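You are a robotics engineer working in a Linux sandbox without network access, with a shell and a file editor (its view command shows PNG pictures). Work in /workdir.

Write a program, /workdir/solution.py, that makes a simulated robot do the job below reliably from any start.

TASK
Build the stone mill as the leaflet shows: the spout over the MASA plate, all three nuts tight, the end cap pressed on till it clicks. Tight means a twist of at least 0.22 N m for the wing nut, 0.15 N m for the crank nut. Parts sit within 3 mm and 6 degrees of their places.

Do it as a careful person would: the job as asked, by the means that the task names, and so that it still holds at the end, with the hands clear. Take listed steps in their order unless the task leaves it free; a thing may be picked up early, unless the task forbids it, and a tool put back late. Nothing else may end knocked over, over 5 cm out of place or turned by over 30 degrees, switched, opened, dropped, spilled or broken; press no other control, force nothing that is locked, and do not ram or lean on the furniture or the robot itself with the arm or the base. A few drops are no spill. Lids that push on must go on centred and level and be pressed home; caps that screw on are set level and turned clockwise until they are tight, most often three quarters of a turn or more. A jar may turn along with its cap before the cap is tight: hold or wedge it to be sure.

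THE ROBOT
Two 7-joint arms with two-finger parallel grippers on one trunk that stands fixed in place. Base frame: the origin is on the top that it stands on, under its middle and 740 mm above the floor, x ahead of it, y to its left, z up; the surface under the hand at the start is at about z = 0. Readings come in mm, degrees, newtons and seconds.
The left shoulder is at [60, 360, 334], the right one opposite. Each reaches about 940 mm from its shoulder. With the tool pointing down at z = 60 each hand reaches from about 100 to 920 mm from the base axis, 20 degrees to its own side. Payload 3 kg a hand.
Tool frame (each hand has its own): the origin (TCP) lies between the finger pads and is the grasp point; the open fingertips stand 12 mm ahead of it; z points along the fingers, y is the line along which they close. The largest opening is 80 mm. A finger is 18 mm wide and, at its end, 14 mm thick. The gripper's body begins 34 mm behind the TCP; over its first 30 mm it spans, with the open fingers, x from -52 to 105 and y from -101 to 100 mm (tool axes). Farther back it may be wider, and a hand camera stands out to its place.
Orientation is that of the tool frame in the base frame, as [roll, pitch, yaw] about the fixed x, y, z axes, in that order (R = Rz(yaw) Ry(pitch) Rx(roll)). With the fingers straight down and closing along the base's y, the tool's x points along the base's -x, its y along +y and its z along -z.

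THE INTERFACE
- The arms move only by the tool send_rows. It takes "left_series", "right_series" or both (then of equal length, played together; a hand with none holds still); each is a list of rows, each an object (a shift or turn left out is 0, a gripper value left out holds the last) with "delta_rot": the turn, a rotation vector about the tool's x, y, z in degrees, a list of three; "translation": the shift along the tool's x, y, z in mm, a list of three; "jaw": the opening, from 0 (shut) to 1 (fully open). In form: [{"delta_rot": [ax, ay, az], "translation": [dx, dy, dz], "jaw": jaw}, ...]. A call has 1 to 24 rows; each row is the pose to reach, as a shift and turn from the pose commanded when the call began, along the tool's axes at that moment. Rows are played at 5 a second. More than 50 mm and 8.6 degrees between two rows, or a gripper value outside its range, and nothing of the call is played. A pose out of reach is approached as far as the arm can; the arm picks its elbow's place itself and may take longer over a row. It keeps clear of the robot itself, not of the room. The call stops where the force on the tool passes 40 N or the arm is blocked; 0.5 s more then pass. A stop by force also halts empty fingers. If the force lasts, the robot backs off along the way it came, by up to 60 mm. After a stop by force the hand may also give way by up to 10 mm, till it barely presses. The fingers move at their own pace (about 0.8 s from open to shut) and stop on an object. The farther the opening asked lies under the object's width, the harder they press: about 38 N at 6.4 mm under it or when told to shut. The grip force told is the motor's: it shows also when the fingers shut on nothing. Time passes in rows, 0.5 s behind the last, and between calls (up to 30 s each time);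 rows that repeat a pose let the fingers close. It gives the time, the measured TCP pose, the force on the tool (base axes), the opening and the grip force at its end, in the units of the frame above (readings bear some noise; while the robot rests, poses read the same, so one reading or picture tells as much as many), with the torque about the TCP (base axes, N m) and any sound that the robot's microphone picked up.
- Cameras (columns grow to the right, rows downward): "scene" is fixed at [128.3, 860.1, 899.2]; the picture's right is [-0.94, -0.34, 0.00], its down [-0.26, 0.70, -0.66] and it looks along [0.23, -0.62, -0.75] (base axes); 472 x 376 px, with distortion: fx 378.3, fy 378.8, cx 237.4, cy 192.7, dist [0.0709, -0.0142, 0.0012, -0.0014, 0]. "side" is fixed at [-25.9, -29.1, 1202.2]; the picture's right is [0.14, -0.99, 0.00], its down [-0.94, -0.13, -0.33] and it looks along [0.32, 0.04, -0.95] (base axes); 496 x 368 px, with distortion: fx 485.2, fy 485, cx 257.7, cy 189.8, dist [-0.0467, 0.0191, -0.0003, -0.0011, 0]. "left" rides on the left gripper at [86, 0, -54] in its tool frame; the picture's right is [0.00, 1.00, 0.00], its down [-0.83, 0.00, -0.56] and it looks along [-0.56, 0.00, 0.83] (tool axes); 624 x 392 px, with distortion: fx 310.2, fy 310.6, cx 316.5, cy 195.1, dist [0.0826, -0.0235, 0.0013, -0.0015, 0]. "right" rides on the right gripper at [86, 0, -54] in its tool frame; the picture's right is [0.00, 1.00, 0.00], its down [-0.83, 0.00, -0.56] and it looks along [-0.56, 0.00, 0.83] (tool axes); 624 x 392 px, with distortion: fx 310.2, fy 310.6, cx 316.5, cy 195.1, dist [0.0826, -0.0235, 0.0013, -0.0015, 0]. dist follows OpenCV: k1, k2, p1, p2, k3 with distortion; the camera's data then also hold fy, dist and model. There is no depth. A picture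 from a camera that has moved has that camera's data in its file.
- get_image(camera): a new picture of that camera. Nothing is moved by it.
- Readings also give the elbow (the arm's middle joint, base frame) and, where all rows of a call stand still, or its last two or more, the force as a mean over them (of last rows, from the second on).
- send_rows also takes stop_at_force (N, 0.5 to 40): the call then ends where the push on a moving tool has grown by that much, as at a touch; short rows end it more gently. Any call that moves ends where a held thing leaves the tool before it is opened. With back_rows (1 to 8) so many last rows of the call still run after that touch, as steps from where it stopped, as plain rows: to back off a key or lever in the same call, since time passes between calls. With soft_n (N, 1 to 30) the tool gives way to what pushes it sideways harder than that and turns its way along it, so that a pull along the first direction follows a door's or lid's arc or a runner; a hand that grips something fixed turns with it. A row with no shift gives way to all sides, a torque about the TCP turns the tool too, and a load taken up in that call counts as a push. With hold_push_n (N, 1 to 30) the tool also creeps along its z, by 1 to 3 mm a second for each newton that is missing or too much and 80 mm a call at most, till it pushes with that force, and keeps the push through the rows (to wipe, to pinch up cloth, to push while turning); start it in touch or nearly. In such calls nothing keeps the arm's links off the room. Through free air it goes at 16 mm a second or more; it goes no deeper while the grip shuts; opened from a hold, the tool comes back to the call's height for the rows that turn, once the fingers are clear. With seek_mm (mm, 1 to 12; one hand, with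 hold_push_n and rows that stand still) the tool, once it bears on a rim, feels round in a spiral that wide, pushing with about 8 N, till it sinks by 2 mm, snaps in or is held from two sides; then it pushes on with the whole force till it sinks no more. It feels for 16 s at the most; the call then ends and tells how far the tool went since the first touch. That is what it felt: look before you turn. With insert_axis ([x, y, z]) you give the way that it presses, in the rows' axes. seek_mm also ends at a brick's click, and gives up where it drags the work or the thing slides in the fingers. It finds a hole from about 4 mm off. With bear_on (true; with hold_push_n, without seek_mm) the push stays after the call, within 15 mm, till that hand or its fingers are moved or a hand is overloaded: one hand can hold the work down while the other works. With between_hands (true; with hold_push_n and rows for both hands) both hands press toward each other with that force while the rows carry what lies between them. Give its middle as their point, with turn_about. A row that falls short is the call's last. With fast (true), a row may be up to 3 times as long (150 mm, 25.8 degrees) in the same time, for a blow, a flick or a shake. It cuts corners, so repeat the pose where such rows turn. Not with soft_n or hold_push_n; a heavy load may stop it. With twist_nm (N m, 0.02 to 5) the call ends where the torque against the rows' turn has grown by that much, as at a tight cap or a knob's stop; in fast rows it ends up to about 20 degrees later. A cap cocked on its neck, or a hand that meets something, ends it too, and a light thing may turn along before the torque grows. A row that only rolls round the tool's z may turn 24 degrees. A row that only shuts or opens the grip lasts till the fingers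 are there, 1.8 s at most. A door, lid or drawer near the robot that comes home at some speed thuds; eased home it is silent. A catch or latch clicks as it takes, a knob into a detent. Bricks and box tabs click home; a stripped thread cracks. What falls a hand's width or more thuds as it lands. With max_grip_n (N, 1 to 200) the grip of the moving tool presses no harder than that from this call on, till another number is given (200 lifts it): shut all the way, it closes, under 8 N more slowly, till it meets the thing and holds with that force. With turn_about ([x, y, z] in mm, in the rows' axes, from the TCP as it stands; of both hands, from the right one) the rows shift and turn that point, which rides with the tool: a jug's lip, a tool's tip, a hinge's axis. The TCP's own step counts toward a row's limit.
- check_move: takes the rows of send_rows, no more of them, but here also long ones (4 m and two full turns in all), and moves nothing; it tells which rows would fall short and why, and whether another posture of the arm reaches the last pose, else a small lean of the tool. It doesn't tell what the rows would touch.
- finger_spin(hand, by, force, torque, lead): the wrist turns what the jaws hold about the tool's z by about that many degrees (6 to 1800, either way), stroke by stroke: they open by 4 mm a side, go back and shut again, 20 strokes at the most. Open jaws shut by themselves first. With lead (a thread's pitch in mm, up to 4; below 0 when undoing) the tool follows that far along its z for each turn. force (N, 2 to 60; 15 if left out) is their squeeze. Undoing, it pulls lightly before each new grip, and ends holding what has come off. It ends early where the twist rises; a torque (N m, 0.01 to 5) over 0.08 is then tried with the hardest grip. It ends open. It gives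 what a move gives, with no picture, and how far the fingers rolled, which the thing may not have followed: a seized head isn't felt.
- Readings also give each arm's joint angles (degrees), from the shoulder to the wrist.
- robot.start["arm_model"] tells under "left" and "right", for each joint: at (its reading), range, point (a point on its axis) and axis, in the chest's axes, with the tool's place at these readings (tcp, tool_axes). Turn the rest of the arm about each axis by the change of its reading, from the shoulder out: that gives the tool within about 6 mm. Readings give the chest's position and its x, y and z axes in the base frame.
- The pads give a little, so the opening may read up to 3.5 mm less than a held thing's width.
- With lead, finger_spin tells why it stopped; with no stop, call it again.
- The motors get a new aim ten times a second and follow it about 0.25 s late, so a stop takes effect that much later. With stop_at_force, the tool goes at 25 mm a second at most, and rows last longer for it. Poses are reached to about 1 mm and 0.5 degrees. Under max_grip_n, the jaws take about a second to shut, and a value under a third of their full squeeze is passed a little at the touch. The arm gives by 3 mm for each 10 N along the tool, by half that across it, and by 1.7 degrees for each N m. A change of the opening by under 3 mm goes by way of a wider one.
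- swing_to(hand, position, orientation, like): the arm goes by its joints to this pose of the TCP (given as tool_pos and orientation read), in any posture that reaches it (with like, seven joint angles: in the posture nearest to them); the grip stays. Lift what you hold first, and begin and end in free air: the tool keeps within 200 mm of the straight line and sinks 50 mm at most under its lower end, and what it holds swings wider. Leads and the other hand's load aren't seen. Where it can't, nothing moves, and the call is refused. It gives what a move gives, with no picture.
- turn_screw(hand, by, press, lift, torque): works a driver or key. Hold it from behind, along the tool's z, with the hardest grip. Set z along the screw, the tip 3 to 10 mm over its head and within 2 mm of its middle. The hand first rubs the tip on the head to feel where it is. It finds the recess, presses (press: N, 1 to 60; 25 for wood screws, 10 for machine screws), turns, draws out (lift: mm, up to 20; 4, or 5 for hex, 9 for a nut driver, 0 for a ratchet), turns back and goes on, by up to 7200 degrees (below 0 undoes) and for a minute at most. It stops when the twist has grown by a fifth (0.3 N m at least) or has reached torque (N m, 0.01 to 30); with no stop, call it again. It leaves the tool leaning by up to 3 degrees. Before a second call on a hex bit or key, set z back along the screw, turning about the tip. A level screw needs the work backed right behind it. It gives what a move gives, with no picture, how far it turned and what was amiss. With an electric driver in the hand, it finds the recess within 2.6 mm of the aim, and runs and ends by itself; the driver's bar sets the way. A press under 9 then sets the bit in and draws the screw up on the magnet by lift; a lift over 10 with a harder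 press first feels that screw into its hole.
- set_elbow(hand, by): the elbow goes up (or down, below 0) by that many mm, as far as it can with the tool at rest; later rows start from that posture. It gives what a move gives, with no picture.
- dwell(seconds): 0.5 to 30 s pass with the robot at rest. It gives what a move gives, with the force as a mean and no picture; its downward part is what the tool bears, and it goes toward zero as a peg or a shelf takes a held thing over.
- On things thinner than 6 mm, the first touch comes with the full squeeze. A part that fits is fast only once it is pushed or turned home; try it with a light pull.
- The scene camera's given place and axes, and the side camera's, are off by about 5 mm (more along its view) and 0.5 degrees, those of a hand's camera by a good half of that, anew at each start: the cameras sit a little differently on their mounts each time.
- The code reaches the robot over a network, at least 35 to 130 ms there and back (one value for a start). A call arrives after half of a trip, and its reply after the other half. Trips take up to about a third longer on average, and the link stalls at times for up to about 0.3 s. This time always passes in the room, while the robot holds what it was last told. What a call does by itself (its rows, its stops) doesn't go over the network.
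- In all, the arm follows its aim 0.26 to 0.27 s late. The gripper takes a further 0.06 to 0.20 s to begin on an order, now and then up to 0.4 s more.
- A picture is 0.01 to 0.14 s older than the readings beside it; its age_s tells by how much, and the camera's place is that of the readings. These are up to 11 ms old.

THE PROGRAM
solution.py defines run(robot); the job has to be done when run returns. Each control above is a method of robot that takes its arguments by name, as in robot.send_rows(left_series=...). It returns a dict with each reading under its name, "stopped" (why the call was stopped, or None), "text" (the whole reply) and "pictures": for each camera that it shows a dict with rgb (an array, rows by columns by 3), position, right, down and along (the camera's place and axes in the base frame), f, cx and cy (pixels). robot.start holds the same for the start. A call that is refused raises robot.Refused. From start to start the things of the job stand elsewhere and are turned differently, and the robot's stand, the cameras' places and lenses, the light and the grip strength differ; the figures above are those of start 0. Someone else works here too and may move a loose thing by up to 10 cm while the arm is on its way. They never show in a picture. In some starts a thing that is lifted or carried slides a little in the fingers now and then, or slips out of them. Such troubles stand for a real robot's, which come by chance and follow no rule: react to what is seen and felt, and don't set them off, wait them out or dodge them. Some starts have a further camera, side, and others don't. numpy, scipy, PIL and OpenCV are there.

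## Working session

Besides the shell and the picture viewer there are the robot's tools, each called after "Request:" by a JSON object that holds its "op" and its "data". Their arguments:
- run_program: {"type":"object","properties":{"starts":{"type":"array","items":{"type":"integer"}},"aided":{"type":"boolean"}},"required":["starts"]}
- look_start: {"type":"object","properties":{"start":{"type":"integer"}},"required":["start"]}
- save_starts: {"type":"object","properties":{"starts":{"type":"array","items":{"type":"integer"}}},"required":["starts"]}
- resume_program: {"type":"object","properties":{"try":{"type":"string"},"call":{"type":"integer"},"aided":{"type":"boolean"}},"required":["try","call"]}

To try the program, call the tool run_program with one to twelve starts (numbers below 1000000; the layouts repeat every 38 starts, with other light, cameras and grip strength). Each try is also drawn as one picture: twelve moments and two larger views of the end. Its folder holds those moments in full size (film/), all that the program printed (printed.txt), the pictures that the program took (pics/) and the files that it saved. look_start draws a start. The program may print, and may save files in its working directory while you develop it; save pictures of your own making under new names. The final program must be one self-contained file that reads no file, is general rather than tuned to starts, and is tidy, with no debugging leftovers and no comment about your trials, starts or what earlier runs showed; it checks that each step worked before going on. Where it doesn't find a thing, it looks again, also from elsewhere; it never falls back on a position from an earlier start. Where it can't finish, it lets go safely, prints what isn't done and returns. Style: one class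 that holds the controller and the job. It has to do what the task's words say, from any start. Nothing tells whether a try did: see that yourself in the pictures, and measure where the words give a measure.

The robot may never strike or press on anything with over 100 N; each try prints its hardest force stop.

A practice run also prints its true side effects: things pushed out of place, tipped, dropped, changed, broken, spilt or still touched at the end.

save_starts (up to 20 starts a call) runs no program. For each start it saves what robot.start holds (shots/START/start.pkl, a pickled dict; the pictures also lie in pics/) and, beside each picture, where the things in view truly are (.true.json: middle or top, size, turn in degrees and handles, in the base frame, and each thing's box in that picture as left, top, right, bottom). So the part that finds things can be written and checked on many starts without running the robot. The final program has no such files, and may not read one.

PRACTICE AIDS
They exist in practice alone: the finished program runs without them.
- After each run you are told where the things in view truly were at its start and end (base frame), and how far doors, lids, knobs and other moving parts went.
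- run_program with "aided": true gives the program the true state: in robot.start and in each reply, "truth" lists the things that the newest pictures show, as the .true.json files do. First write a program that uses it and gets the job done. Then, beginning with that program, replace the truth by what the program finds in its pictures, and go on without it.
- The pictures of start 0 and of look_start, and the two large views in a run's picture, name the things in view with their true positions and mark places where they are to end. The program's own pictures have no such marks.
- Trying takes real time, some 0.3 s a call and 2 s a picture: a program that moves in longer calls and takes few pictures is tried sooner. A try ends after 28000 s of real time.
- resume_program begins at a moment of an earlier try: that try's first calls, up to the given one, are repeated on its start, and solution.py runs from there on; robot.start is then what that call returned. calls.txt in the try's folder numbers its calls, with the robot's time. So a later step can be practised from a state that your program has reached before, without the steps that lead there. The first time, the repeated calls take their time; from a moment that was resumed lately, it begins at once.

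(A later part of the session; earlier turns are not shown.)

```bash
cd /workdir; cat src/f_kinds.py src/o_plan.py src/p_steps.py
```

```text
# ---------------------------------------------------------------- the kinds of parts and how to hold them

def pinch(point, azimuth, lean, width, cost=0.0, spare=11, roll=0.0, exact=True):
    """A grasp in a part's frame. The fingers close across the azimuth; a positive lean lifts the camera.

    A grasp that is not exact serves only to move the part about on the table.
    """
    pose = shift(*point) @ turn(z=azimuth) @ turn(x=roll) @ turn(y=lean) @ DOWN
    return Record(pose=pose, width=width, opening=min(width + spare, 80), offset=0.0, cost=cost, exact=exact)


def over(floor, lean):
    """The height of the tool when its leaning fingertips are just over a floor."""
    return floor + TIP * np.cos(np.radians(lean)) + 9 * abs(np.sin(np.radians(lean)))


def lowest_tip(tool):
    return tool[2, 3] + TIP * tool[2, 2] - 9 * abs(tool[2, 0])


def round_pinches(floor, width, leans, exact_leans, step=15, x=0, cost=0.0):
    return [pinch((x, 0, over(floor, lean)), azimuth, lean, width, cost + abs(lean) / 25, exact=lean in exact_leans)
            for azimuth, lean in product(range(0, 360, step), leans)]


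def turned(grasp, angle):
    return Record(**{**vars(grasp), "pose": turn(z=angle) @ grasp.pose})


def filling(shape):
    """Balls that cover the shape, for keeping it clear of things while it is carried."""
    step = np.clip(norm(shape.high - shape.low) / 14, 5, 13)
    axes = [np.linspace(low + 2, high - 2, int((high - low) / step) + 2) for low, high in zip(shape.low, shape.high)]
    points = np.array(list(product(*axes)))
    points = points[distance(shape, points) < 0.45 * step]
    return np.c_[points, np.full(len(points), 0.4 * step)]


def kind(shape, colours, level, period, grasps, outline_period=None, rest=np.eye(4)):
    """level is the height at which it shows best; period is the turn that leaves it as it was, 0 if any does."""
    return Record(shape=shape, colours=colours, level=level, period=period, grasps=grasps, rest=rest, righted=[],
                  balls=filling(shape), outline_period=period if outline_period is None else outline_period)


def resting(shape, attitude):
    """The pose with this attitude in which the shape touches the table, with its middle over the origin."""
    skin = np.vstack([outline(piece, section, 3)[0] for piece in shape.lofts if not piece.hole for section in piece.sections])
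    pose = shift(*-apply(attitude, shape.middle)) @ attitude
    return raised(pose, -apply(pose, skin)[:, 2].min())


def tipped(sort, angle, spin=0, point=None, width=None, reversible=False):
    """A kind as it lies when it has tipped over by the angle, to be pinched at the point or else as usual.

    Let go in a righted pose, it stands up, or falls on its side if it was upside down.
    """
    tilts = [angle, max(angle - 78, 0)] + [angle + 78] * reversible
    rest, *righted = (resting(sort.shape, turn(y=tilt) @ turn(z=spin)) for tilt in tilts)
    grasps = [pinch(apply(rest, point), side, lean, width, abs(lean) / 50, 14)
              for side, lean in product(SIDES, range(-42, 55, 6))] if point else []
    for grasp in grasps:
        grasp.pose = inv(rest) @ grasp.pose
        for pose in (rest, righted[0], rest):
            grasp.pose = inv(pose) @ raised(pose @ grasp.pose, max(1.5 - lowest_tip(pose @ grasp.pose), 0))
    return Record(**{**vars(sort), "rest": rest, "righted": righted, "grasps": grasps or sort.grasps, "period": 360, "leeway": (3, 3, 2),
                     "outline_period": 0 if angle == 180 else 180 if reversible else 360, "level": apply(rest, sort.shape.middle)[2]})


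SIDES = (0, 180)
LEANS = (0, 20, -20, 40, -40, 55)
KINDS = {
    "trough": kind(TROUGH, (GREY,), 12, 360, [
        turned(pinch((0, 78.1, over(5.5, lean)), side, lean, 3, abs(lean) / 20, 24), angle)
        for angle, side, lean in product(range(120, 421, 10), SIDES, (0, 20, -20))]),
    "runner stone": kind(RUNNER, (GREY, RED), 26, 90, round_pinches(29, 52, (42, 62), (42, 62), 5, cost=-1.5) + round_pinches(29, 52, (0, 20), ()), 0),
    "bed stone": kind(BED, (GREY,), 26, 90, [
        turned(pinch((0, 35.5, over(14.5, lean)), side, lean, 38, abs(lean) / 15, 14), angle)
        for angle, side, lean in product(range(0, 360, 90), SIDES, (0, 12, -12))], 0),
    "hopper": kind(HOPPER, (GREY,), 42, 0, [
        turned(pinch((0, 52.5, 48), side, lean, 3, abs(lean) / 20, 50, 39 if side else -39), angle)
        for angle, side, lean in product(range(0, 360, 15), SIDES, (0, 20, -20))]),
    "bridge": kind(BRIDGE, (RED,), 12, 180, [
        pinch((x, 0, over(1, lean)), side, lean, 26, abs(lean) / 30 + abs(x) / 40)
        for x, side, lean in product((-55, -45, -35, 35, 45, 55), SIDES, (0, 15, -15, 30, -30))]),
    "spindle": kind(SPINDLE, (GREY,), 12, 90, [
        turned(pinch((np.sign(lean) * (over(1, 90 - abs(lean)) - 6), 0, z), 0, lean, 12, (z - 95) / 12 + abs(lean) / 60), angle)
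        for angle, z, lean in product(range(0, 360, 90), (97, 108), (-90, -75, -60, -48, 68, 78, 90))],
        360, shift(-95, 0, 6) @ turn(y=90)),
    "crank": kind(CRANK, (RED,), 12, 360, [
        pinch((x, 0, over(floor, lean)), side, lean, width, abs(lean) / 25 + (x == 0) / 2)
        for (x, floor, width), side, lean in product(((-30, 1, 16), (0, 3, 24)), SIDES, LEANS)]
        + round_pinches(42, 7.6, LEANS, (), 30, -CRANK_ARM, 2)),
    "feed worm": kind(WORM, (GREY,), 42, 90, round_pinches(30, 25, (44, 56), (44, 56), 5, cost=-1.5) + round_pinches(24, 25, LEANS, ()), 0),
    "grip": kind(GRIP, (HANDLE,), 42, 0, round_pinches(28, 26, LEANS, (0, 20, -20))),
    "bush": kind(BUSH, (BRASS, GLARE), 12, 0, round_pinches(13.5, 28, LEANS, (0,))),
    "crank nut": kind(CRANK_NUT, (BRASS, GLARE), 12, 0, round_pinches(5, 26, LEANS, (0,))),
    "wing nut": kind(WING_NUT, (GREY,), 12, 180, round_pinches(3.5, 16, LEANS, (0,), 180) + [
        turned(grasp, 90) for grasp in round_pinches(6, 36, LEANS, (), 180, cost=1)]),
    "end cap": kind(CAP, (GREY,), 12, 0, round_pinches(2, 19, LEANS, (0, 20, -20))),
}
RAKES = [pinch((0, 26, over(3, lean)), -90 if lean > 0 else 90, lean, 50, abs(lean) / 20) for lean in (-5, -15, -25, 15, 30, 40)]
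FORKS = [pinch((-CRANK_ARM, 0, 30), 180 * (lean > 0) + skew, lean, 7.6, abs(skew) / 40, 28)
         for lean, skew in product((60, 75, 90, -48, -60, -75, -90), (0, 20, -20, 40, -40))]
NUT_STROKE, HANDY_CRANK_YAW = 52, 112
TIPPED = {
    "feed worm": [(90, 0, (0, 0, 25), 25, True)],
    "grip": [(90, 0, (0, 0, 27.6), 27, True)],
    "hopper": [(60,), (180, 0, (0, 0, 5), 59)],
    "bush": [(angle, 0, (0, 0, 17), 28) for angle in (68, 90, 180)],
    "crank nut": [(angle, 0, (0, 0, 11), 26) for angle in (90, 180)],
    "end cap": [(angle, 0, (0, 0, 8), 19) for angle in (90, 180)],
    "wing nut": [(97, 90, (0, 0, 17), 35), (51, 0, (0, 0, 6), 16)],
    "crank": [(97, spin, (-CRANK_ARM, 0, 45), 7.6) for spin in (90, -90)],
}

for name, sort in KINDS.items():
    sort.push = {"runner stone": 4, "feed worm": 4, "grip": 5, "bush": 4}.get(name, 3)
    sort.slack = {"trough": 1.2, "bed stone": 1.5, "runner stone": 10, "feed worm": 8, "crank": 8, "bridge": 0.5}.get(name, 0)
    sort.pivot = 5 if name in ("trough", "spindle", "crank", "bridge", "bed stone", "hopper") else 1
    sort.leeway = {"spindle": (18, 5, 25), "bridge": (8, 5, 20), "wing nut": (3, 25, 25), "trough": (3, 4, 0), "bed stone": (2, 3, 0), "hopper": (2, 4, 0),
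                   "crank": (3, 5, 0), "runner stone": (3, 15, 8), "feed worm": (4.5, 15, 4), "grip": (4.5, 15, 3)}.get(name, (5, 15, 25))
    sort.short = {"runner stone": 7, "feed worm": 2.5}.get(name, 0)
    sort.tipped = [tipped(sort, *way) for way in TIPPED.get(name, ())]


def spiral(radius, slack, phase):
    """Offsets (x, y, turn) that wind out to the radius and come back to the middle, while they rock by the slack."""
    count = int(np.clip(6 * radius + 2, 10, 22))
    shares = np.sqrt(np.arange(1, count + 1) / count)
    angles = phase + shares * min(count * 2.6 / radius, 2 * np.pi * radius / 0.9)
    out = np.c_[radius * shares * np.cos(angles), radius * shares * np.sin(angles), slack * np.sin(np.arange(1, count + 1) * 2 * np.pi / count)]
    return np.vstack([out, 0.4 * out[-1], np.zeros(3)])


def part_span(shape):
    return (shape.high - shape.low)[:2].max()


def like_poses(pose, sort):
    """The poses in which a part of this kind looks and fits the same."""
    return [pose @ turn(z=angle) for angle in range(0, 360, sort.period or 30)]

    # ------------------------------------------------------------ choosing a hand and a grasp

    def grasp_gaps(self, part, poses, tools, openings, rise):
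        """The room that the hand has on its way up from each tool pose, with the part left at each pose."""
        seated = [other for other in self.parts.values() if other.seated and other is not part]
        near = [(other.shape, other.pose) for other in seated]
        loose = self.bodies([other.name for other in seated + [part]]) + self.stand
        itself, back = [(part.shape, np.eye(4))], inv(poses)
        gap = np.full(len(tools), 40.0)
        for height in np.linspace(0, rise, int(rise / 20) + 2):
            rows = np.flatnonzero(gap > 0)
            if not len(rows):
                break
            placed = raised(tools[rows], height)
            local, fingers = back[rows] @ placed, placed_fingers(placed, openings[rows])
            snug = np.min([body_distance(near, fingers, 10), fingers[..., 2],
                           body_distance(itself, placed_fingers(local, openings[rows]), 10)], 0) - FINGER_BALLS[:, 3]
            gap[rows] = np.min([gap[rows], 100 * snug.min(1), self.gaps(fingers, FINGER_BALLS[:, 3], loose, -50),
                                self.gaps(placed_balls(placed, HAND_BALLS), HAND_BALLS[:, 3], near + loose + self.guards),
                                (body_distance(itself, placed_balls(local, HAND_BALLS), 60) - HAND_BALLS[:, 3]).min(1) + 3], 0)
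        return gap

    def stations(self, part, poses, grasps, rise):
        """How hard it is for each hand to come down on the part at each pose with each grasp, and its joints above."""
        poses, size = np.array(poses), (2, len(poses), len(grasps))
        tools = (poses[:, None] @ np.array([grasp.pose for grasp in grasps])).reshape(-1, 4, 4)
        _, first, same = np.unique(np.round(tools.reshape(-1, 16) * 100 + 0.123), True, True, axis=0)
        openings = np.array([grasp.opening for grasp in grasps])[first % len(grasps)]
        gap = self.grasp_gaps(part, poses[first // len(grasps)], tools[first], openings, rise)
        roomy = np.flatnonzero(gap > 2)
        joints, costs = np.zeros((2, len(first), 7)), np.full((2, len(first)), np.inf)
        chains = np.stack([raised(tools[first[roomy]], height) for height in np.linspace(rise, 0, int(rise / 70) + 2)], 1)
        for k, hand in enumerate(self.HANDS if len(roomy) else ()):
            joints[k, roomy], costs[k, roomy] = self.postures(hand, chains)
        costs += (np.clip(14 - gap, 0, 20) / 7) ** 2
        for hand, tool in part.shunned:
            apart = inv(tool) @ tools[first]
            costs[self.HANDS.index(hand)] += 3 * np.exp(-norm(apart[:, :3, 3], axis=1) / 60 - 3 * (3 - apart[:, :3, :3].trace(0, 1, 2)))
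        return Record(poses=poses, grasps=grasps, costs=costs[:, same].reshape(size), joints=joints[:, same].reshape(*size, 7))

    @staticmethod
    def varied(part, grasp, change):
        """The grasp slid, turned, set off sideways and leaned by shares of its leeway; it draws the part along as it shuts."""
        tool = part.pose @ grasp.pose
        slide, spin, offset, lean = change * (*part.kind.leeway, 25)
        moved = tool @ turn(y=lean)
        middle = tool[:3, 3] + slide * (1 + norm(moved[:2, 2])) * unit(np.cross(tool[:3, 1], (0, 0, 1)))
        moved = shift(*middle) @ turn(z=spin) @ shift(*-tool[:3, 3]) @ moved @ shift(y=offset)
        moved = raised(moved, lowest_tip(tool) - lowest_tip(moved))
        opening = min(max(grasp.opening - 4, grasp.width + 6) + 2 * abs(offset), 80)
        return Record(pose=inv(part.pose) @ moved, width=grasp.width, opening=opening, offset=offset, exact=False,
                      cost=1 + tilt_of(moved @ DOWN) / 30 + abs(offset) / 15 + abs(change[0]))

    def holds(self, part):
        """The handiest ways to take the part from where it lies; if the usual grasps are hard, roomier ones are bred from them."""
        rise = self.pick_rise(part)
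        usual = self.handiest(self.stations(part, [part.pose], part.kind.grasps, rise), 12)
        if self.least_cost(usual) < 5.5:
            return usual
        upper = [grasp for grasp in part.kind.grasps if (part.pose @ grasp.pose)[2, 2] < -0.3]
        parents, changes, grasps = self.random.integers(len(upper), size=1200), self.random.uniform(-1, 1, (1200, 4)), []
        changes[::2, 2] = 0
        for spread in (0.4, 0.3, 0.2, 0.12, 0.06, 0):
            brood = [self.varied(part, upper[k], change) for k, change in zip(parents, changes)]
            gap = self.grasp_gaps(part, np.array([part.pose] * len(brood)), np.array([part.pose @ grasp.pose for grasp in brood]),
                                  np.array([grasp.opening for grasp in brood]), rise)
            roomiest = np.argsort(-np.minimum(gap, 10), kind="stable")[:100]
            grasps += [brood[k] for k in roomiest]
            parents = np.repeat(parents[roomiest], 12)
            changes = np.clip(np.repeat(changes[roomiest], 12, 0) + self.random.normal(0, spread, (1200, 4)), -1, 1)
        return self.handiest(self.stations(part, [part.pose], usual.grasps + grasps, rise), 12)

    def plan_rake(self, part):
        """The best way to draw the bridge sideways over the table, with the fingertips behind it, to where it can be grasped."""
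        moves, rise, balls = [], self.pick_rise(part), part.kind.balls
        for side, length in product(SIDES, (45, 70)):
            rakes = [turned(grasp, side) for grasp in RAKES]
            there = part.pose @ shift(y=length if side else -length)
            starts, ends = (self.stations(part, [pose], rakes, rise) for pose in (part.pose, there))
            room = self.gaps(placed_balls(there[None], balls), balls[:, 3], self.bodies([part.name]) + self.stand, -500)[0]
            after = min(self.least_cost(self.stations(part, [there], part.kind.grasps, rise)), 20)
            moves.append(self.best_transfer(starts, ends, self.transfer_costs(starts, ends) + after + max(10 - room, 0), False))
        return min(moves, key=lambda move: move.cost)

    @staticmethod
    def least_cost(stations):
        return (stations.costs + [grasp.cost for grasp in stations.grasps]).min(initial=np.inf)

    @staticmethod
    def handiest(stations, count):
        """The same stations with only the grasps that suit them best."""
        costs = stations.costs.min((0, 1)) + [grasp.cost for grasp in stations.grasps]
        keep = [k for k in np.argsort(costs)[:count] if np.isfinite(costs[k])]
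        return Record(poses=stations.poses, grasps=[stations.grasps[k] for k in keep],
                      costs=stations.costs[:, :, keep], joints=stations.joints[:, :, keep])

    @staticmethod
    def transfer_costs(starts, ends):
        """The cost of each transfer, by hand, pose at the start, pose at the end and grasp."""
        swivel = np.abs(starts.joints[:, :, None] - ends.joints[:, None])[..., [2, 4]].sum(-1) / 150
        return starts.costs[:, :, None] + ends.costs[:, None] + swivel + [grasp.cost for grasp in starts.grasps]

    def best_transfer(self, starts, ends, costs, final):
        h, _, i, k = np.unravel_index(costs.argmin(), costs.shape)
        return Record(hand=self.HANDS[h], grasp=starts.grasps[k], pose=ends.poses[i], cost=costs.min(), final=final,
                      pick_joints=starts.joints[h, 0, k], place_joints=ends.joints[h, i, k])

    def pick_rise(self, part):
        if part.on_mill:
            return max(self.step_for(part).way[-1, 2] + 16 - part.pose[2, 3], 30)
        return max(60.0, apply(part.pose, part.kind.balls[:, :3])[:, 2].max() + 15)

    def seat_stations(self, part, step):
        ends = self.handiest(self.stations(part, step.poses, [g for g in part.kind.grasps if g.exact], step.rise), 300)
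        if part.sort == "spindle":
            ends.costs += np.array([wrap(yaw_of(pose) - HANDY_CRANK_YAW, 90) / 20 for pose in step.poses])[:, None] ** 2
        if part.sort == "crank":
            costs = np.array([max(self.plan_pair(pose @ turn(z=drift)).cost for drift in (-8, 3)) for pose in step.poses])
            ends.costs += 2 * (np.minimum(costs, 25) - min(costs.min(), 25))[:, None]
        return ends

    def plan_direct(self, part, ends):
        starts = self.stations(part, [part.pose], ends.grasps, self.pick_rise(part))
        return self.best_transfer(starts, ends, self.transfer_costs(starts, ends), True)

    def plan_carry(self, hand, poses, rise):
        """The best transfer of the held part, just as it sits in the fingers, to one of the poses."""
        load, side = self.load[hand], self.HANDS.index(hand)
        grasp = Record(**{**vars(load.grasp), "pose": inv(load.pose)})
        spots = self.stations(load.part, poses, [grasp], rise)
        joints = spots.joints[side, :, 0]
        costs = spots.costs[side, :, 0] + np.abs(joints - self.joints(hand))[:, [2, 4]].sum(1) / 150
        return Record(hand=hand, grasp=grasp, pose=poses[costs.argmin()], place_joints=joints[costs.argmin()], cost=costs.min())

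    def free_poses(self, part):
        """Poses on the open table in which the part can be put down, in groups by place, the handiest first."""
        spots = table_grid((160, 600), (self.base[1, 3] - 500, self.base[1, 3] + 440), 25).reshape(-1, 3)
        yaws = range(0, part.kind.outline_period or part.kind.period or 1, 15 if part.kind.period == 90 else 30)
        poses = np.array([[shift(*spot) @ turn(z=yaw) @ part.kind.rest for yaw in yaws] for spot in spots])
        balls = part.kind.balls[::max(1, len(part.kind.balls) // 40)]
        bodies = self.bodies([part.name]) + self.stand + [(KEEP_FREE, self.base)]
        room = self.gaps(placed_balls(poses.reshape(-1, 4, 4), balls), balls[:, 3] + 20, bodies, -500).reshape(len(spots), -1)
        costs = np.hypot(spots[:, 0] - 400, (spots[:, 1] - part.pose[1, 3] / 2) / 2) / 150 - room.max(1) / 15
        chosen = []
        for k in np.argsort(costs):
            if room[k].max() > 0 and all(norm(spots[k] - spots[other]) > 90 for other in chosen):
                chosen.append(k)
        return [poses[k, room[k] > 0] for k in chosen[:10]]

    def plan_relay(self, part, ends):
        """The best transfer to a spot on the table from which the seat can be reached; its cost is that of both ways."""
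        starts, ends, best = self.holds(part), self.handiest(ends, 16), Record(cost=np.inf)
        for tried, poses in enumerate(self.free_poses(part) if starts.grasps else ()):
            onward = self.transfer_costs(self.stations(part, poses, ends.grasps, self.pick_rise(part)), ends).min((0, 2, 3))
            for k in np.argsort(onward)[:3]:
                if onward[k] < best.cost:
                    spots = self.stations(part, like_poses(poses[k], part.kind), starts.grasps, 40)
                    relay = self.best_transfer(starts, spots, self.transfer_costs(starts, spots) + onward[k], False)
                    best = min(best, relay, key=lambda transfer: transfer.cost)
            if best.cost < starts.costs.min() + ends.costs.min() + 4 + tried:
                break
        return best

    def plan_pair(self, crank):
        """The best postures for one hand to turn the crank nut while the other forks the pin of a crank at this pose."""
        nut = shift(*self.base[:2, 3], NUT_HOME["crank nut"]) @ turn(z=yaw_of(crank))
        grasps = [pinch((0, 0, over(5, 0)), side, 0, 26) for side in SIDES]
        rolls = np.array([[raised(nut @ grasp.pose, 50)] + [nut @ grasp.pose @ turn(z=share * NUT_STROKE) for share in (0, 0.8, 0, -0.8)]
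                          for grasp in grasps])
        lunges = np.array([[crank @ fork.pose @ shift(z=-back) for back in (70, 0)] for fork in FORKS])
        room = np.minimum(*(self.hand_gaps(lunges[:, k], FORKS[0].opening) for k in (0, 1)))
        best = Record(cost=np.inf)
        for hand, helper in (self.HANDS, self.HANDS[::-1]):
            above, turn_costs = self.postures(hand, rolls)
            behind, fork_costs = self.postures(helper, lunges)
            fork_costs = fork_costs + [fork.cost for fork in FORKS] + np.where(room > 4, 0, np.inf)
            for i, k in product(np.flatnonzero(turn_costs < np.inf), np.flatnonzero(fork_costs < np.inf)):
                turning = solve_joints(self.arms[hand], rolls[i], np.tile(above[i], (5, 1)), 8)[0]
                forking = solve_joints(self.arms[helper], lunges[k], np.tile(behind[k], (2, 1)), 8)[0]
                gap = min(self.partner_gap(hand, turning, joints) for joints in forking)
                cost = turn_costs[i] + fork_costs[k] + (max(25 - gap, 0) / 10) ** 2
                if gap > 8 and cost < best.cost:
                    best = Record(hand=hand, helper=helper, grasp=grasps[i], pose=nut, pick_joints=above[i], fork=FORKS[k],
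                                  fork_joints=behind[k], cost=cost)
        return best

    def partner_gap(self, hand, joints, other_joints):
        """The least gap between the arm at any of these joints and the other arm; their links are given more room."""
        sets = []
        for arm, some in ((self.arms[hand], joints), (self.arms[self.other(hand)], other_joints[None])):
            sets += [np.concatenate([link_balls(arm, some), placed_balls(tool_poses(arm, some), HAND_BALLS)], 1),
                     np.r_[arm.balls[:, 3] + 20, HAND_BALLS[:, 3]]]
        return ball_gaps(*sets).min()

    def righting_stations(self, part):
        """Where and how a part that has tipped over can be let go so that it stands up."""
        spots = [apply(poses[0], part.shape.middle)[:2] for poses in self.free_poses(part)[:5]]
        poses = [shift(*spot) @ turn(z=yaw) @ pose for spot, yaw, pose in product(spots, range(0, 360, 30), part.kind.righted)]
        grasps = [grasp for grasp in part.kind.grasps if (part.kind.rest @ grasp.pose)[2, 2] < -0.55]
        return self.handiest(self.stations(part, poses, grasps, 40), 300)

    def plan_transfer(self, part, ends):
        """The best way to take the part to one of the stations, or else to a spot from which there is one."""
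        if not ends.grasps:
            raise Trouble(f"no hand can take the {part.name} to its place")
        best = self.plan_direct(part, ends)
        if best.cost > ends.costs.min() + 6 + 6 * part.relays:
            relay = self.plan_relay(part, ends)
            best = relay if relay.cost + 3 < best.cost else best
        if np.isinf(best.cost):
            raise Trouble(f"no hand can take hold of the {part.name}")
        return best

    # ------------------------------------------------------------ where each part belongs

    def on_spindle(self, height):
        """The pose on the spindle's axis at this height; the spindle leans until the bush is in."""
        spindle = self.parts["spindle"]
        return (spindle.pose if spindle.seated else raised(self.base, SPINDLE_FOOT)) @ shift(z=height - SPINDLE_FOOT)

    def step_for(self, part):
        """The poses in which the part is let go, and the way down to them from where it first meets its mate.

        The way is a list of points that rise; short tells how far the part slides on by itself.
        """
        name, mill, top = part.sort, self.base, SPINDLE_FOOT + SPINDLE.high[2]
        runner, crank = self.parts["runner stone"], self.parts["crank"]
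        short = part.kind.short
        if name == "wing nut":
            taken = [other.pose[:3, 3] for other in self.parts.values() if other.sort == name and other.seated]
            posts = [mill @ shift(0, y, 160) for y in (POST_Y, -POST_Y)]
            seat = next(post for post in posts if all(norm(post[:3, 3] - place) > 50 for place in taken))
            way = [seat @ shift(z=5.5)]
        elif name in ON_PIN:
            pin = crank.pose @ shift(-CRANK_ARM)
            seat, way = pin @ shift(z=GRIP_FOOT if name == "grip" else 66), [pin @ shift(z=CRANK.high[2])]
        elif name in ("trough", "bed stone", "spindle"):
            height, entry = {"trough": (18, 34), "bed stone": (21.5, 42), "spindle": (SPINDLE_FOOT, 52)}[name]
            seat, way = raised(mill, height), [raised(mill, entry)]
        elif name == "hopper":
            seat = shift(*runner.pose[:2, 3], 79.5)
            way = [raised(seat, top - 79.5)]
        elif name == "bridge":
            seat, way = raised(mill, 140) @ turn(z=90), [raised(mill, 168), self.on_spindle(184), self.on_spindle(top)]
        elif name == "bush":
            seat, way = raised(mill, 140), [raised(mill, 154), self.on_spindle(160), self.on_spindle(top)]
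        else:
            height = {"runner stone": 51.5, "feed worm": 66, "crank": CRANK_FOOT, "crank nut": top - 5}[name]
            seat, way = self.on_spindle(height + short), [self.on_spindle(top)]
        period = {"spindle": 5, "crank": 90, "wing nut": 15}.get(name, part.kind.period or 15)
        way = np.array([pose[:3, 3] for pose in [seat] + way])
        return Record(poses=[seat @ turn(z=angle) for angle in range(0, 360, period)], way=way, short=short,
                      free={"hopper": 95, "spindle": 16, "bed stone": 7}.get(name, 0),
                      rise={"trough": 170, "spindle": 130}.get(name, way[-1, 2] + 16) - seat[2, 3])
```

```bash
cd /workdir; sed -n 1,44p src/q_work.py; echo ......; sed -n 90,330p src/q_work.py
```

```text
    # ------------------------------------------------------------ taking and putting

    def note(self, *what):
        pass

    def held_body(self, view):
        load = self.load[view.hand]
        return [(load.part.shape, view.tool @ load.pose)] if load else []

    def localise(self, view):
        """Corrects the view's and the tool's pose by where the base shows in the view."""
        screens = [body for body in self.bodies() if body[0] is not BASE] + self.held_body(view)
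        base, support = fit_pose([view], BASE, self.base, (1.2, 1.2, 1, 0.12, 0.12, 0.12), screens, shift(*view.tool[:3, 3]), 1)
        self.note("drift", untwist(inv(self.base) @ base), support)
        if support > 0.25:
            view.camera, view.tool = self.base @ inv(base) @ view.camera, self.base @ inv(base) @ view.tool
            self.bias[view.hand] = view.tool @ inv(view.reading)
        return view

    def fit_held(self, view, pose, spread, searches):
        """The held part's pose in the tool's frame that suits the view best, and its support."""
        shape = self.load[view.hand].part.shape
        fitted, support = fit_pose([view], shape, view.tool @ pose, spread, self.bodies(), view.tool, searches)
        return inv(view.tool) @ fitted, support

    def check_hold(self, view):
        """Follows the held part where it has slid or swung in the fingers."""
        load = self.load[view.hand]
        pivot = load.part.kind.pivot
        seen, support = self.fit_held(view, load.seen, SNUG, 1)
        for angles, gain in (((0,), 1.15), ((-9, 9, -18, 18, -27, 27, -36, 36), 1.4)):
            if support < (1.0 if len(angles) == 1 else 0.62) * load.support:
                fits = [self.fit_held(view, turn(y=angle) @ load.seen, (3, 0.5, 3, pivot / 3, max(pivot, abs(angle) / 4), pivot / 2.5), 2)
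                        for angle in angles]
                best = max(fits, key=lambda fit: fit[1])
                if best[1] > gain * support + 0.02:
                    seen, support = best
        self.note("slid", untwist(seen @ inv(load.seen)), support, load.support)
        load.pose, load.seen = seen @ inv(load.seen) @ load.pose, seen
        if support < 0.3 * load.support:
            raise Trouble(f"the {load.part.name} does not sit in the fingers as it did")
        return view

......

    def pick(self, part, move):
        hand, rise = move.hand, self.pick_rise(part)
        self.take_hold(part, move)
        view, others = self.look(hand), self.bodies([part.name])
        level, level_support = fit_pose([view], part.shape, part.pose, ON_TABLE, others)
        tilted, tilted_support = fit_pose([view], part.shape, part.pose, (2, 2, 2, 3, 3, 3), others, view.tool)
        part.pose = tilted if part.kind.pivot > 1 and tilted_support > 1.3 * level_support else level
        load = Record(part=part, pose=inv(view.tool) @ part.pose, grasp=move.grasp, opening=self.opening(hand))
        self.load[hand], part.on_mill = load, False
        load.seen, load.support = self.fit_held(view, load.pose, SNUG, 0)
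        self.note("grasp", untwist(load.pose @ move.grasp.pose), load.support, self.opening(hand))
        self.glide(hand, (raised(self.commanded(hand), rise), 12))
        load.weight = -self.state[hand + "_force"][2]

    def holding(self, hand, pose):
        """The tool pose that puts the held part at this pose."""
        return pose @ inv(self.load[hand].pose)

    def carried(self, hand):
        return self.tool(hand) @ self.load[hand].pose

    def carry(self, move, poses, rise):
        """Takes the held part to above its place, or to another of the poses if it has slid; returns the place and a view."""
        hand, load = move.hand, self.load[move.hand]
        for _ in range(4):
            self.travel(hand, move.place_joints)
            view = self.check_hold(self.look(hand))
            if norm(untwist(load.pose @ move.grasp.pose)) < 6:
                return move.pose, view
            move = self.plan_carry(hand, poses, rise)
            if np.isinf(move.cost):
                break
        raise Trouble(f"the {load.part.name} has slid too far in the fingers")

    def release(self, hand, opening, rise):
        self.load[hand] = None
        if all(self.set_jaws(hand, opening) for _ in range(3)):
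            raise Trouble(f"the {hand} hand could not let go")
        self.glide(hand, (raised(self.tool(hand), 15), 5), (raised(self.tool(hand), rise), 15))

    def put_down(self, part, move):
        hand = move.hand
        pose = self.carry(move, like_poses(move.pose, part.kind), 40)[0]
        self.glide(hand, *[(self.holding(hand, raised(pose, height)), pace) for height, pace in ((7, 5), (-4, 1))], stop_at_force=3)
        part.pose = pose
        part.relays += 1
        self.release(hand, move.grasp.opening, self.pick_rise(part))
        if part.strayed and KINDS[part.sort].tipped:
            part.pose, part.trail = None, [apply(pose, part.shape.middle)]
        else:
            self.confirm(part, [self.look(hand)], ON_TABLE)

    # ------------------------------------------------------------ seating a part

    def fit_crank(self, views, yaw, held=()):
        """The crank's pose near this yaw that suits the views best, and its support; it droops until its nut is tight."""
        shape = CRANK_WITH_GRIP if self.parts["grip"].seated else CRANK
        spread = (1.4, 1.4, 0.4, 0.7, 0.7, 3.5) if self.parts["crank nut"].done else (0.7, 0.7, 0.4, 2.2, 2.2, 3.5)
        pose = shift(*self.base[:2, 3], CRANK_FOOT) @ turn(z=yaw)
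        return fit_pose(views, shape, pose, spread, self.bodies(("crank",) + ON_PIN) + list(held))

    def sight_mate(self, view):
        """Fits the lean and the turn of the spindle, or of the crank once that is on."""
        spindle, crank, held = self.parts["spindle"], self.parts["crank"], self.held_body(view)
        if crank.seated:
            pose, support = self.fit_crank([view], yaw_of(crank.pose), held)
            self.note("mate", untwist(inv(self.base) @ pose), support)
            if support > 0.15:
                self.place_crank(pose)
        elif spindle.seated:
            lean = 0.05 if self.parts["bush"].seated else 0.5
            upright = shift(*self.base[:2, 3], SPINDLE_FOOT) @ turn(z=yaw_of(spindle.pose))
            spindle.pose = fit_pose([view], SPINDLE, upright, (0.3, 0.3, 0.1, lean, lean, 6), self.bodies(["spindle"]) + held)[0]
            self.note("mate", untwist(inv(self.base) @ spindle.pose))

    def place_crank(self, pose):
        moved = pose @ inv(self.parts["crank"].pose)
        for part in (self.parts[name] for name in ("crank", "grip", "end cap")):
            if part.seated:
                part.pose = moved @ part.pose

    def find_crank(self):
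        """Looks from above how far the crank has turned, and from lower down as well if that leaves a doubt."""
        hub, before, views = raised(self.base, CRANK_FOOT), yaw_of(self.parts["crank"].pose), []
        for height, elevations in ((250, (86, 74, 62)), (210, (58, 46)), (300, (70, 82))):
            with self.avoiding(solid(lathe([(0, 95), (90, 95)])), hub):
                views += [self.localise(view) for view in self.look_from_above(self.HANDS, hub[:3, 3], height, elevations)]
            fits = [self.fit_crank(views, before + angle) for angle in range(-176, 180, 8)]
            pose, support = max(fits, key=lambda fit: fit[1] * (1.3 if abs(wrap(yaw_of(fit[0]) - before)) < 15 else 1))
            self.note("crank", untwist(inv(self.base) @ pose), before, yaw_of(pose), support, np.array([fit[1] for fit in fits]))
            if support > 0.3:
                break
        if support < 0.15:
            raise Trouble("the crank is not to be seen on the spindle")
        self.place_crank(pose)

    def feel_in(self, hand, seat, way):
        """Lets the held part sink along its way. Where it comes to stand on a rim, it is rubbed round or set on anew.

        Rubbing would drag the crank along, so on its pin the part is always lifted and aimed again.
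        """
        load = self.load[hand]
        sort, near, on_pin = load.part.kind, min(5, (way[-1, 2] - seat[2, 3]) / 2.2), load.part.sort in ON_PIN
        loose = self.parts["spindle"].seated and not self.parts["bush"].seated and sort is not KINDS["bridge"]

        def tool_at(height, offset):
            x, y = (np.interp(height, way[:, 2], way[:, k]) + offset[k] for k in (0, 1))
            return self.holding(hand, shift(x, y, height) @ turn(z=offset[2]) @ shift(*-seat[:3, 3]) @ seat)

        middle, stalls, height = np.zeros(3), 0, self.carried(hand)[2, 3]
        for _ in range(60):
            rows = int(np.clip((height - seat[2, 3]) / (0.4 * sort.push) + (1 if sort.short else 3), 3, 12 if sort.push < 4 else 20))
            offsets = np.zeros((rows, 3))
            if stalls and (on_pin or (stalls % 3 != 0 if loose else stalls % 4 == 0)):
                offsets = np.tile(self.random.normal(size=3) * (1, 1, sort.slack) * min(0.4 + 0.12 * stalls, 2), (7, 1))
                self.glide(hand, (raised(self.commanded(hand), 3.5), 4), (tool_at(height + 3, middle + offsets[0]), 4))
            elif stalls:
                offsets = spiral(min(0.8 + 0.7 * stalls, 3.5), sort.slack * min(stalls / 2, 2), self.random.uniform(0, 7))
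            poses = [tool_at(height, middle + offset) for offset in offsets]
            if norm(untwist(inv(self.commanded(hand)) @ poses[0])[3:]) > 7:
                self.glide(hand, (poses[0], 4))
            self.bear_down(hand, poses, sort.push)
            force = np.array(self.state[hand + "_force"]) + (0, 0, load.weight)
            sunk, height = height - self.carried(hand)[2, 3], self.carried(hand)[2, 3]
            self.note("felt", stalls, height - seat[2, 3], middle + offsets[-1], force)
            stalled = sunk < 0.25 * sort.push * len(offsets) and (sunk < 1.8 or force[2] > sort.push / 2)
            if height < seat[2, 3] - 4:
                raise Trouble(f"the {load.part.name} went past its seat")
            if height - seat[2, 3] < (near if stalled else 2.5 if sort.short else -np.inf):
                return
            if sunk > 1.8:
                middle, stalls = middle + offsets[-1], 0
            stalls += stalled
            if norm(force[:2]) > 2.5:
                middle[:2] += force[:2] / 6 + 0.4 * unit(force[:2])
            if stalled and on_pin:
                self.glide(hand, (tool_at(way[-1, 2] + 14, middle), 5))
                self.sight_mate(self.localise(self.check_hold(self.look(hand))))
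                way, middle = self.step_for(load.part).way, np.zeros(3)
                height = way[-1, 2]
            elif stalled and stalls % 3 == 0:
                self.check_hold(self.localise(self.look(hand)))
                height = self.carried(hand)[2, 3]
            if stalls > 14:
                break
        raise Trouble(f"the {load.part.name} would not go down")

    def seat(self, part, move):
        """Takes the held part to its seat; returns the pose that it is to have there."""
        hand, step = move.hand, self.step_for(part)
        seat, view = self.carry(move, [move.pose] if part.sort == "crank" else step.poses, step.rise)
        for height, options in ((10, {}), (3, dict(stop_at_force=8))):
            self.sight_mate(self.localise(view or self.check_hold(self.look(hand))))
            step, view = self.step_for(part), None
            seat = min(step.poses, key=lambda pose: norm(untwist(inv(seat) @ pose)))
            self.glide(hand, (self.holding(hand, shift(*step.way[-1] + (0, 0, height) - seat[:3, 3]) @ seat), 10), **options)
        if step.free:
            self.glide(hand, (raised(self.commanded(hand), -step.free), 5), stop_at_force=5)
        self.feel_in(hand, seat, step.way)
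        self.note("seated at", untwist(inv(self.base) @ self.carried(hand)))
        return seat @ shift(z=-step.short)

    def check_seat(self, part, hand):
        """Looks whether the part lies where it belongs, in doubt from the side as well."""
        view = self.localise(self.look(hand))
        if part.sort in ON_PIN:
            self.sight_mate(view)
        seat, part.trail = part.pose, [apply(part.pose, part.shape.middle)]
        part.pose, support = fit_pose([view], part.shape, seat, (1.2, 1.2, 1.2, 1, 1, 3), self.bodies([part.name]))
        miss = untwist(inv(seat) @ part.pose)
        self.note("lies at", untwist(inv(self.base) @ part.pose), miss, support)
        if support < 0.4 or norm(miss[:3]) > 3 or norm(miss[3:5]) > 4:
            self.look_at_seat(part, [seat], 1.5, 0.15)
        if not part.seated:
            raise Trouble(f"the {part.name} is not in its seat")

    # ------------------------------------------------------------ nuts and the cap

    def free_turn(self, hand, part):
        """How far the tool can roll back and ahead; over the crank nut its body has to stay clear of the pin."""
        arm, span, off = self.arms[hand], 180, 0
        if part.sort == "crank nut":
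            span, off = NUT_STROKE, wrap(yaw_of(self.tool(hand)) - yaw_of(self.parts["crank"].pose), 180)
        low, high = np.sort((arm.limits[:, 6] - self.joints(hand)[6]) * np.sign(arm.axes[6] @ arm.tool[:3, 2]))
        return max(min(-low - 10, span - off), 0), min(high - 10, span + off)

    def roll(self, hand, part, angle, pace, torque):
        """Turns the gripped nut clockwise while bearing down on it; tells if its twist reached the torque."""
        count, before = int(np.ceil(angle / pace)), self.tool(hand)
        poses = [self.commanded(hand) @ turn(z=angle * k / count) for k in range(1, count + 1)]
        stopped = self.bear_down(hand, poses, 3, twist_nm=torque)
        rolled = wrap(yaw_of(before) - yaw_of(self.tool(hand)) - 150) + 150
        sunk = min(NUT_LEAD[part.sort] * rolled / 360, part.pose[2, 3] - NUT_HOME[part.sort])
        part.pose = shift(*np.array(self.state[hand + "_force"][:2]) / 20, -sunk) @ part.pose @ turn(z=-rolled)
        self.note("stroke", angle, rolled, torque, part.pose[:3, 3] - self.base[:3, 3], self.state[hand + "_moment"], self.state[hand + "_force"], self.opening(hand), stopped and stopped[:50])
        return "torque" in (stopped or "") or self.state[hand + "_moment"][2] > torque - 0.04

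    def regrip(self, hand, part, grasp, back):
        """Lets go of the nut, rolls back and grips it again."""
        over_nut = shift(*part.pose[:3, 3] + grasp.pose[:3, 3]) @ turn(z=yaw_of(self.commanded(hand) @ DOWN)) @ DOWN
        centred, count = inv(self.commanded(hand)) @ over_nut, int(np.ceil(back / 23.5))
        steps = [np.eye(4), centred] + [centred @ turn(z=-back * k / count) for k in range(1, count + 1)]
        self.play(hand, steps + steps[-1:], [part_span(part.shape) + 12] * len(steps) + [0])
        if abs(self.opening(hand) - grasp.width) > 4:
            raise Trouble(f"the fingers lost their grip on the {part.name}")

    def screw_down(self, part, move, strokes):
        """Runs the gripped nut down in quick strokes until it is snug, then turns it slowly; tells if it got tight.

        A weak grip slides round on a tight nut, so less twist is asked each time, though always more than the task does.
        """
        hand, snug, slides = move.hand, False, 0
        for _ in range(strokes):
            ahead = self.free_turn(hand, part)[1]
            if ahead > 45 and snug:
                if self.roll(hand, part, min(ahead, 66), 3, NUT_TWIST[part.sort] * max(1 - slides / 12, 0.72)):
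                    return True
                snug, slides = False, slides + 1
            elif ahead > 25 and not snug:
                snug = self.roll(hand, part, ahead, 22.5, 0.15)
                slides = slides if snug else 0
            back = self.free_turn(hand, part)[0]
            self.regrip(hand, part, move.grasp, back - back % 180 if part.kind.period else back)
        return False

    def tighten(self, part, move):
        tight = self.screw_down(part, move, 40)
        self.release(move.hand, part_span(part.shape) + 12, 40)
        if not tight:
            raise Trouble(f"the {part.name} would not get tight")

    def tighten_wing_nut(self, part):
        """Takes hold of a wing nut that is already on its thread, and tightens it."""
        spots = self.stations(part, [part.pose], [grasp for grasp in part.kind.grasps if grasp.exact], self.pick_rise(part))
        move = self.best_transfer(spots, spots, self.transfer_costs(spots, spots), True)
        if np.isinf(move.cost):
            raise Trouble(f"no hand can get at the {part.name} to tighten it")
        self.take_hold(part, move)
        self.tighten(part, move)
        self.check_nut(part, move.hand)
```

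```bash
cd /workdir; sed -n 330,528p src/q_work.py; cat dev/t73.py; cat dev/mk.sh
```

```text
        self.check_nut(part, move.hand)

    def tighten_crank_nut(self, part):
        """One hand tightens the nut while the other forks the crank's pin, so that the spindle can't turn along."""
        crank = self.parts["crank"].pose
        move = self.plan_pair(crank)
        self.note("pair", vars(move))
        if np.isinf(move.cost):
            raise Trouble("no hand can hold the crank while the other turns its nut")
        helper, fork = move.helper, move.fork
        part.pose = raised(move.pose, part.pose[2, 3] - move.pose[2, 3])
        self.take_hold(part, move)
        self.set_jaws(helper, fork.opening)
        self.travel(helper, move.fork_joints)
        try:
            self.glide(helper, (crank @ fork.pose @ shift(z=-70), 10), (crank @ fork.pose, 5), stop_at_force=5)
            self.set_jaws(helper, 0)
            if abs(self.opening(helper) - fork.width) > 3:
                raise Trouble("the fingers missed the crank's pin")
            self.set_jaws(helper, fork.width + 4)
            self.tighten(part, move)
        finally:
            self.set_jaws(helper, fork.opening)
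            self.glide(helper, (crank @ fork.pose @ shift(z=-70), 10))
        self.check_nut(part, move.hand)

    def check_nut(self, part, hand):
        """Looks whether the nut has gone all the way down."""
        view, home = self.localise(self.look(hand)), NUT_HOME[part.sort]
        fits = [fit_pose([view], part.shape, raised(part.pose, home + height - part.pose[2, 3]), (1, 1, 1.5, 0.1, 0.1, 15),
                         self.bodies([part.name])) for height in (0, 3.5, 7)]
        reckoned = part.pose[2, 3]
        part.pose = max(fits, key=lambda fit: fit[1] * (1.5 if abs(fit[0][2, 3] - reckoned) < 2 else 1))[0]
        self.note("nut lies at", untwist(inv(self.base) @ part.pose), [fit[1] for fit in fits])
        if part.pose[2, 3] > home + 3:
            raise Trouble(f"the {part.name} has stuck on its thread")

    def clicked(self):
        return any("snap" in sound or "click" in sound for sound in self.sounds)

    def press_home(self, hand):
        for force in (12, 22, 32):
            if not self.clicked():
                self.glide(hand, (raised(self.tool(hand), -4 - force / 3), 1), stop_at_force=force)
        self.note("sounds", self.sounds)
        if not self.clicked():
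            raise Trouble("the end cap did not click")

    # ------------------------------------------------------------ the job

    def fit_part(self, part):
        """Takes the part one stage further; tells if it is fitted."""
        if part.kind.righted:
            move = self.plan_transfer(part, self.righting_stations(part))
            self.note("righting", part.name, move.hand, move.final, move.cost, untwist(part.pose @ move.grasp.pose @ DOWN), untwist(move.pose @ move.grasp.pose @ DOWN))
            self.pick(part, move)
            self.put_down(part, move)
            return False
        if part.seated and part.sort not in NUT_HOME:
            return True
        if self.parts["crank"].seated and (part.sort != "crank nut" or part.seated):
            self.find_crank()
        if part.seated:
            (self.tighten_wing_nut if part.sort == "wing nut" else self.tighten_crank_nut)(part)
            return True
        if part.sort == "bridge" and not part.on_mill and self.hold_cost(part) > 12:
            self.rake(part)
            return False
        step = self.step_for(part)
        move = self.plan_transfer(part, self.seat_stations(part, step))
        hand = move.hand
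        self.note("plan", part.name, move.hand, move.final, move.cost, untwist(move.grasp.pose @ DOWN))
        self.pick(part, move)
        if not move.final:
            self.put_down(part, move)
            return False
        self.sounds = []
        part.pose = self.seat(part, move)
        if part.sort == "end cap":
            self.press_home(hand)
            part.pose = raised(part.pose, -1)
        if part.sort == "crank":
            part.pose = part.pose @ turn(y=-DROOP)
        if part.sort in NUT_HOME:
            part.pose, part.seated, self.load[hand] = self.carried(hand), True, None
        if part.sort == "wing nut":
            self.tighten(part, move)
            self.check_nut(part, hand)
            return True
        if part.sort == "crank nut":
            self.screw_down(part, move, 4)
            self.release(hand, move.grasp.opening, 40)
            return False
        part.seated = True
        self.release(hand, move.grasp.opening, step.rise)
        self.check_seat(part, hand)
        return True

    def withdraw(self, hand):
        """Lifts the hand straight up as far as the arm allows, clear of the mill if it is over it."""
        tool, load = self.tool(hand), self.load[hand]
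        middle = self.carried(hand) if load else tool
        height = 255 if norm(middle[:2, 3] - self.base[:2, 3]) < 150 else 110
        if not load and (self.gripping(hand) or self.opening(hand) < 12):
            self.set_jaws(hand, self.opening(hand) + 30)
        if middle[2, 3] < height:
            with suppress(Trouble):
                self.glide(hand, (raised(tool, height - middle[2, 3]), 5), stop_at_force=20)

    def set_aside(self, hand):
        part = self.load[hand].part
        for poses in self.free_poses(part):
            move = self.plan_carry(hand, np.concatenate([like_poses(pose, part.kind) for pose in poses]), 40)
            if move.cost < 10:
                return self.put_down(part, move)
        raise Trouble(f"there is no place to put the {part.name} down")

    def free_hand(self, hand):
        self.withdraw(hand)
        if self.load[hand]:
            self.set_aside(hand)

    def persist(self, part, work):
        """Repeats a piece of work until it tells that it is done, and picks up the thread after any trouble."""
        troubles = []
        for _ in range(16):
            try:
                for hand in self.HANDS if self.shaken else ():
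                    self.free_hand(hand)
                self.shaken = False
                if part.pose is None:
                    self.search(part)
                if work(part):
                    return
            except self.troubles as error:
                self.note("TROUBLE", error)
                troubles, self.shaken = troubles + [str(error)], True
                part.shunned, part.tried = part.shunned + part.tried, []
                if troubles.count(str(error)) > (1 if "nowhere" in str(error) else 3):
                    break
        raise Trouble(troubles[-1] if troubles else f"the {part.name} could not be brought to its seat")

    def hold_cost(self, part):
        return self.least_cost(self.holds(part))

    def make_room(self):
        """Moves aside those parts which the growing mill would put out of reach."""
        places, later = [part.pose for part in self.parts.values()], []
        for part in self.parts.values():
            step = self.step_for(part)
            near = part.pose is not None and norm((apply(part.pose, part.shape.middle) - self.base[:3, 3])[:2]) < 300
            ends = self.seat_stations(part, step) if near and part.sort != "trough" else None
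            if ends and ends.grasps:
                cost = self.plan_direct(part, ends).cost - ends.costs.min() if part.sort == "spindle" else self.hold_cost(part)
                later.append((part, ends, cost))
            part.pose, part.seated = raised(step.poses[0], -step.short), True
        for part, place in zip(self.parts.values(), places):
            part.pose, part.seated = place, False
        for part, ends, cost in later:
            self.note("room", part.name, cost, self.hold_cost(part))
            if cost > max(self.hold_cost(part) + 2, 5):
                with suppress(Trouble):
                    self.persist(part, lambda _: self.move_aside(part, ends))

    def move_aside(self, part, ends):
        move = self.plan_relay(part, ends)
        if np.isfinite(move.cost):
            self.pick(part, move)
            self.put_down(part, move)
        return True

    def build(self):
        """Fits the parts in the leaflet's order; it stops at a part that can't be brought to its seat."""
        self.survey()
        self.make_room()
        for part in self.parts.values():
            try:
                self.persist(part, self.fit_part)
                part.done = True
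            except Trouble as trouble:
                if not part.seated:
                    raise
                print(f"Going on, although {trouble}.")

    def run(self):
        try:
            self.build()
        except self.troubles as trouble:
            print(f"Giving up: {trouble}.")
        finally:
            for step, hand in product((self.free_hand, self.park), self.HANDS):
                with suppress(*self.troubles):
                    step(hand)
        undone = [name for name, part in self.parts.items() if not part.done]
        print("Not done: " + ", ".join(undone) if undone else "The mill is built.")


def run(robot):
    MillBuilder(robot).run()
from t60 import *
def restore(run,ck):
    s=int(run.split('start')[1]);b=world(s%38);b.__class__=E;b.out=[];b.q=[]
    d=pickle.load(open(f'/workdir/runs/{run}/ck_{ck}.pkl','rb'))
    for k,v in d.items():setattr(b,k,v)
    for p in b.parts.values():
        p.shape=KINDS[p.sort].shape
        if not p.kind.righted:p.kind=KINDS[p.sort]
    b.fixtures={k:({'base':BASE,'leaflet':LEAFLET}[k],P) for k,(s,P) in b.fixtures.items()};b.unseen=[]
    return b
def trace(b,part,views,true):
    around=np.r_[true,0.]
    grid=table_grid(around[0]+np.array([-240,240]),around[1]+np.array([-240,240]));b.mask(views,b.bodies())
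    i=tuple(np.round((around[:2]-grid[0,0,:2])/CELL).astype(int))
    lp=large_patches(views,grid);sort=part.kind
    ev,w=level_map(views,[share_of(tints_of(v),sort.colours) for v in views],grid,sort.level)
    print('large',lp[i],'weight',w[i],'ev',ev[i[0]-5:i[0]+6,i[1]-5:i[1]+6].mean())
    for e in b.candidates(sort,views,grid,~lp):print('  cand',e.pose[:2,3],round(e.score,2),b.taken(part,e.pose))
    return [np.uint8(255*np.dstack([ev,ev,np.maximum(ev,lp*.5)]).clip(0,1)[::-1,::-1])]
if __name__=='__main__':
    b=restore('034_start52','trouble1');print(b.wall,b.fixtures['leaflet'][1][:2,3]);ims=[]
    for n in (23,25,399,405):ims+=trace(b,b.parts['bush'],[V('034_start52',n)],(626,-301))
    b=restore('034_start62','trouble1');print(b.wall)
    for n in (467,469,509):ims+=trace(b,b.parts['second wing nut'],[V('034_start62',n)],(286,64))
    mont([cv2.resize(i,(400,400)) for i in ims],'/workdir/v/a.png',4)
#!/bin/bash
cd /workdir; cat dev/hook_base.py $1 > dev/_h.py; python3 dev/build.py dev/_h.py; python3 -c "import solution"; date
```

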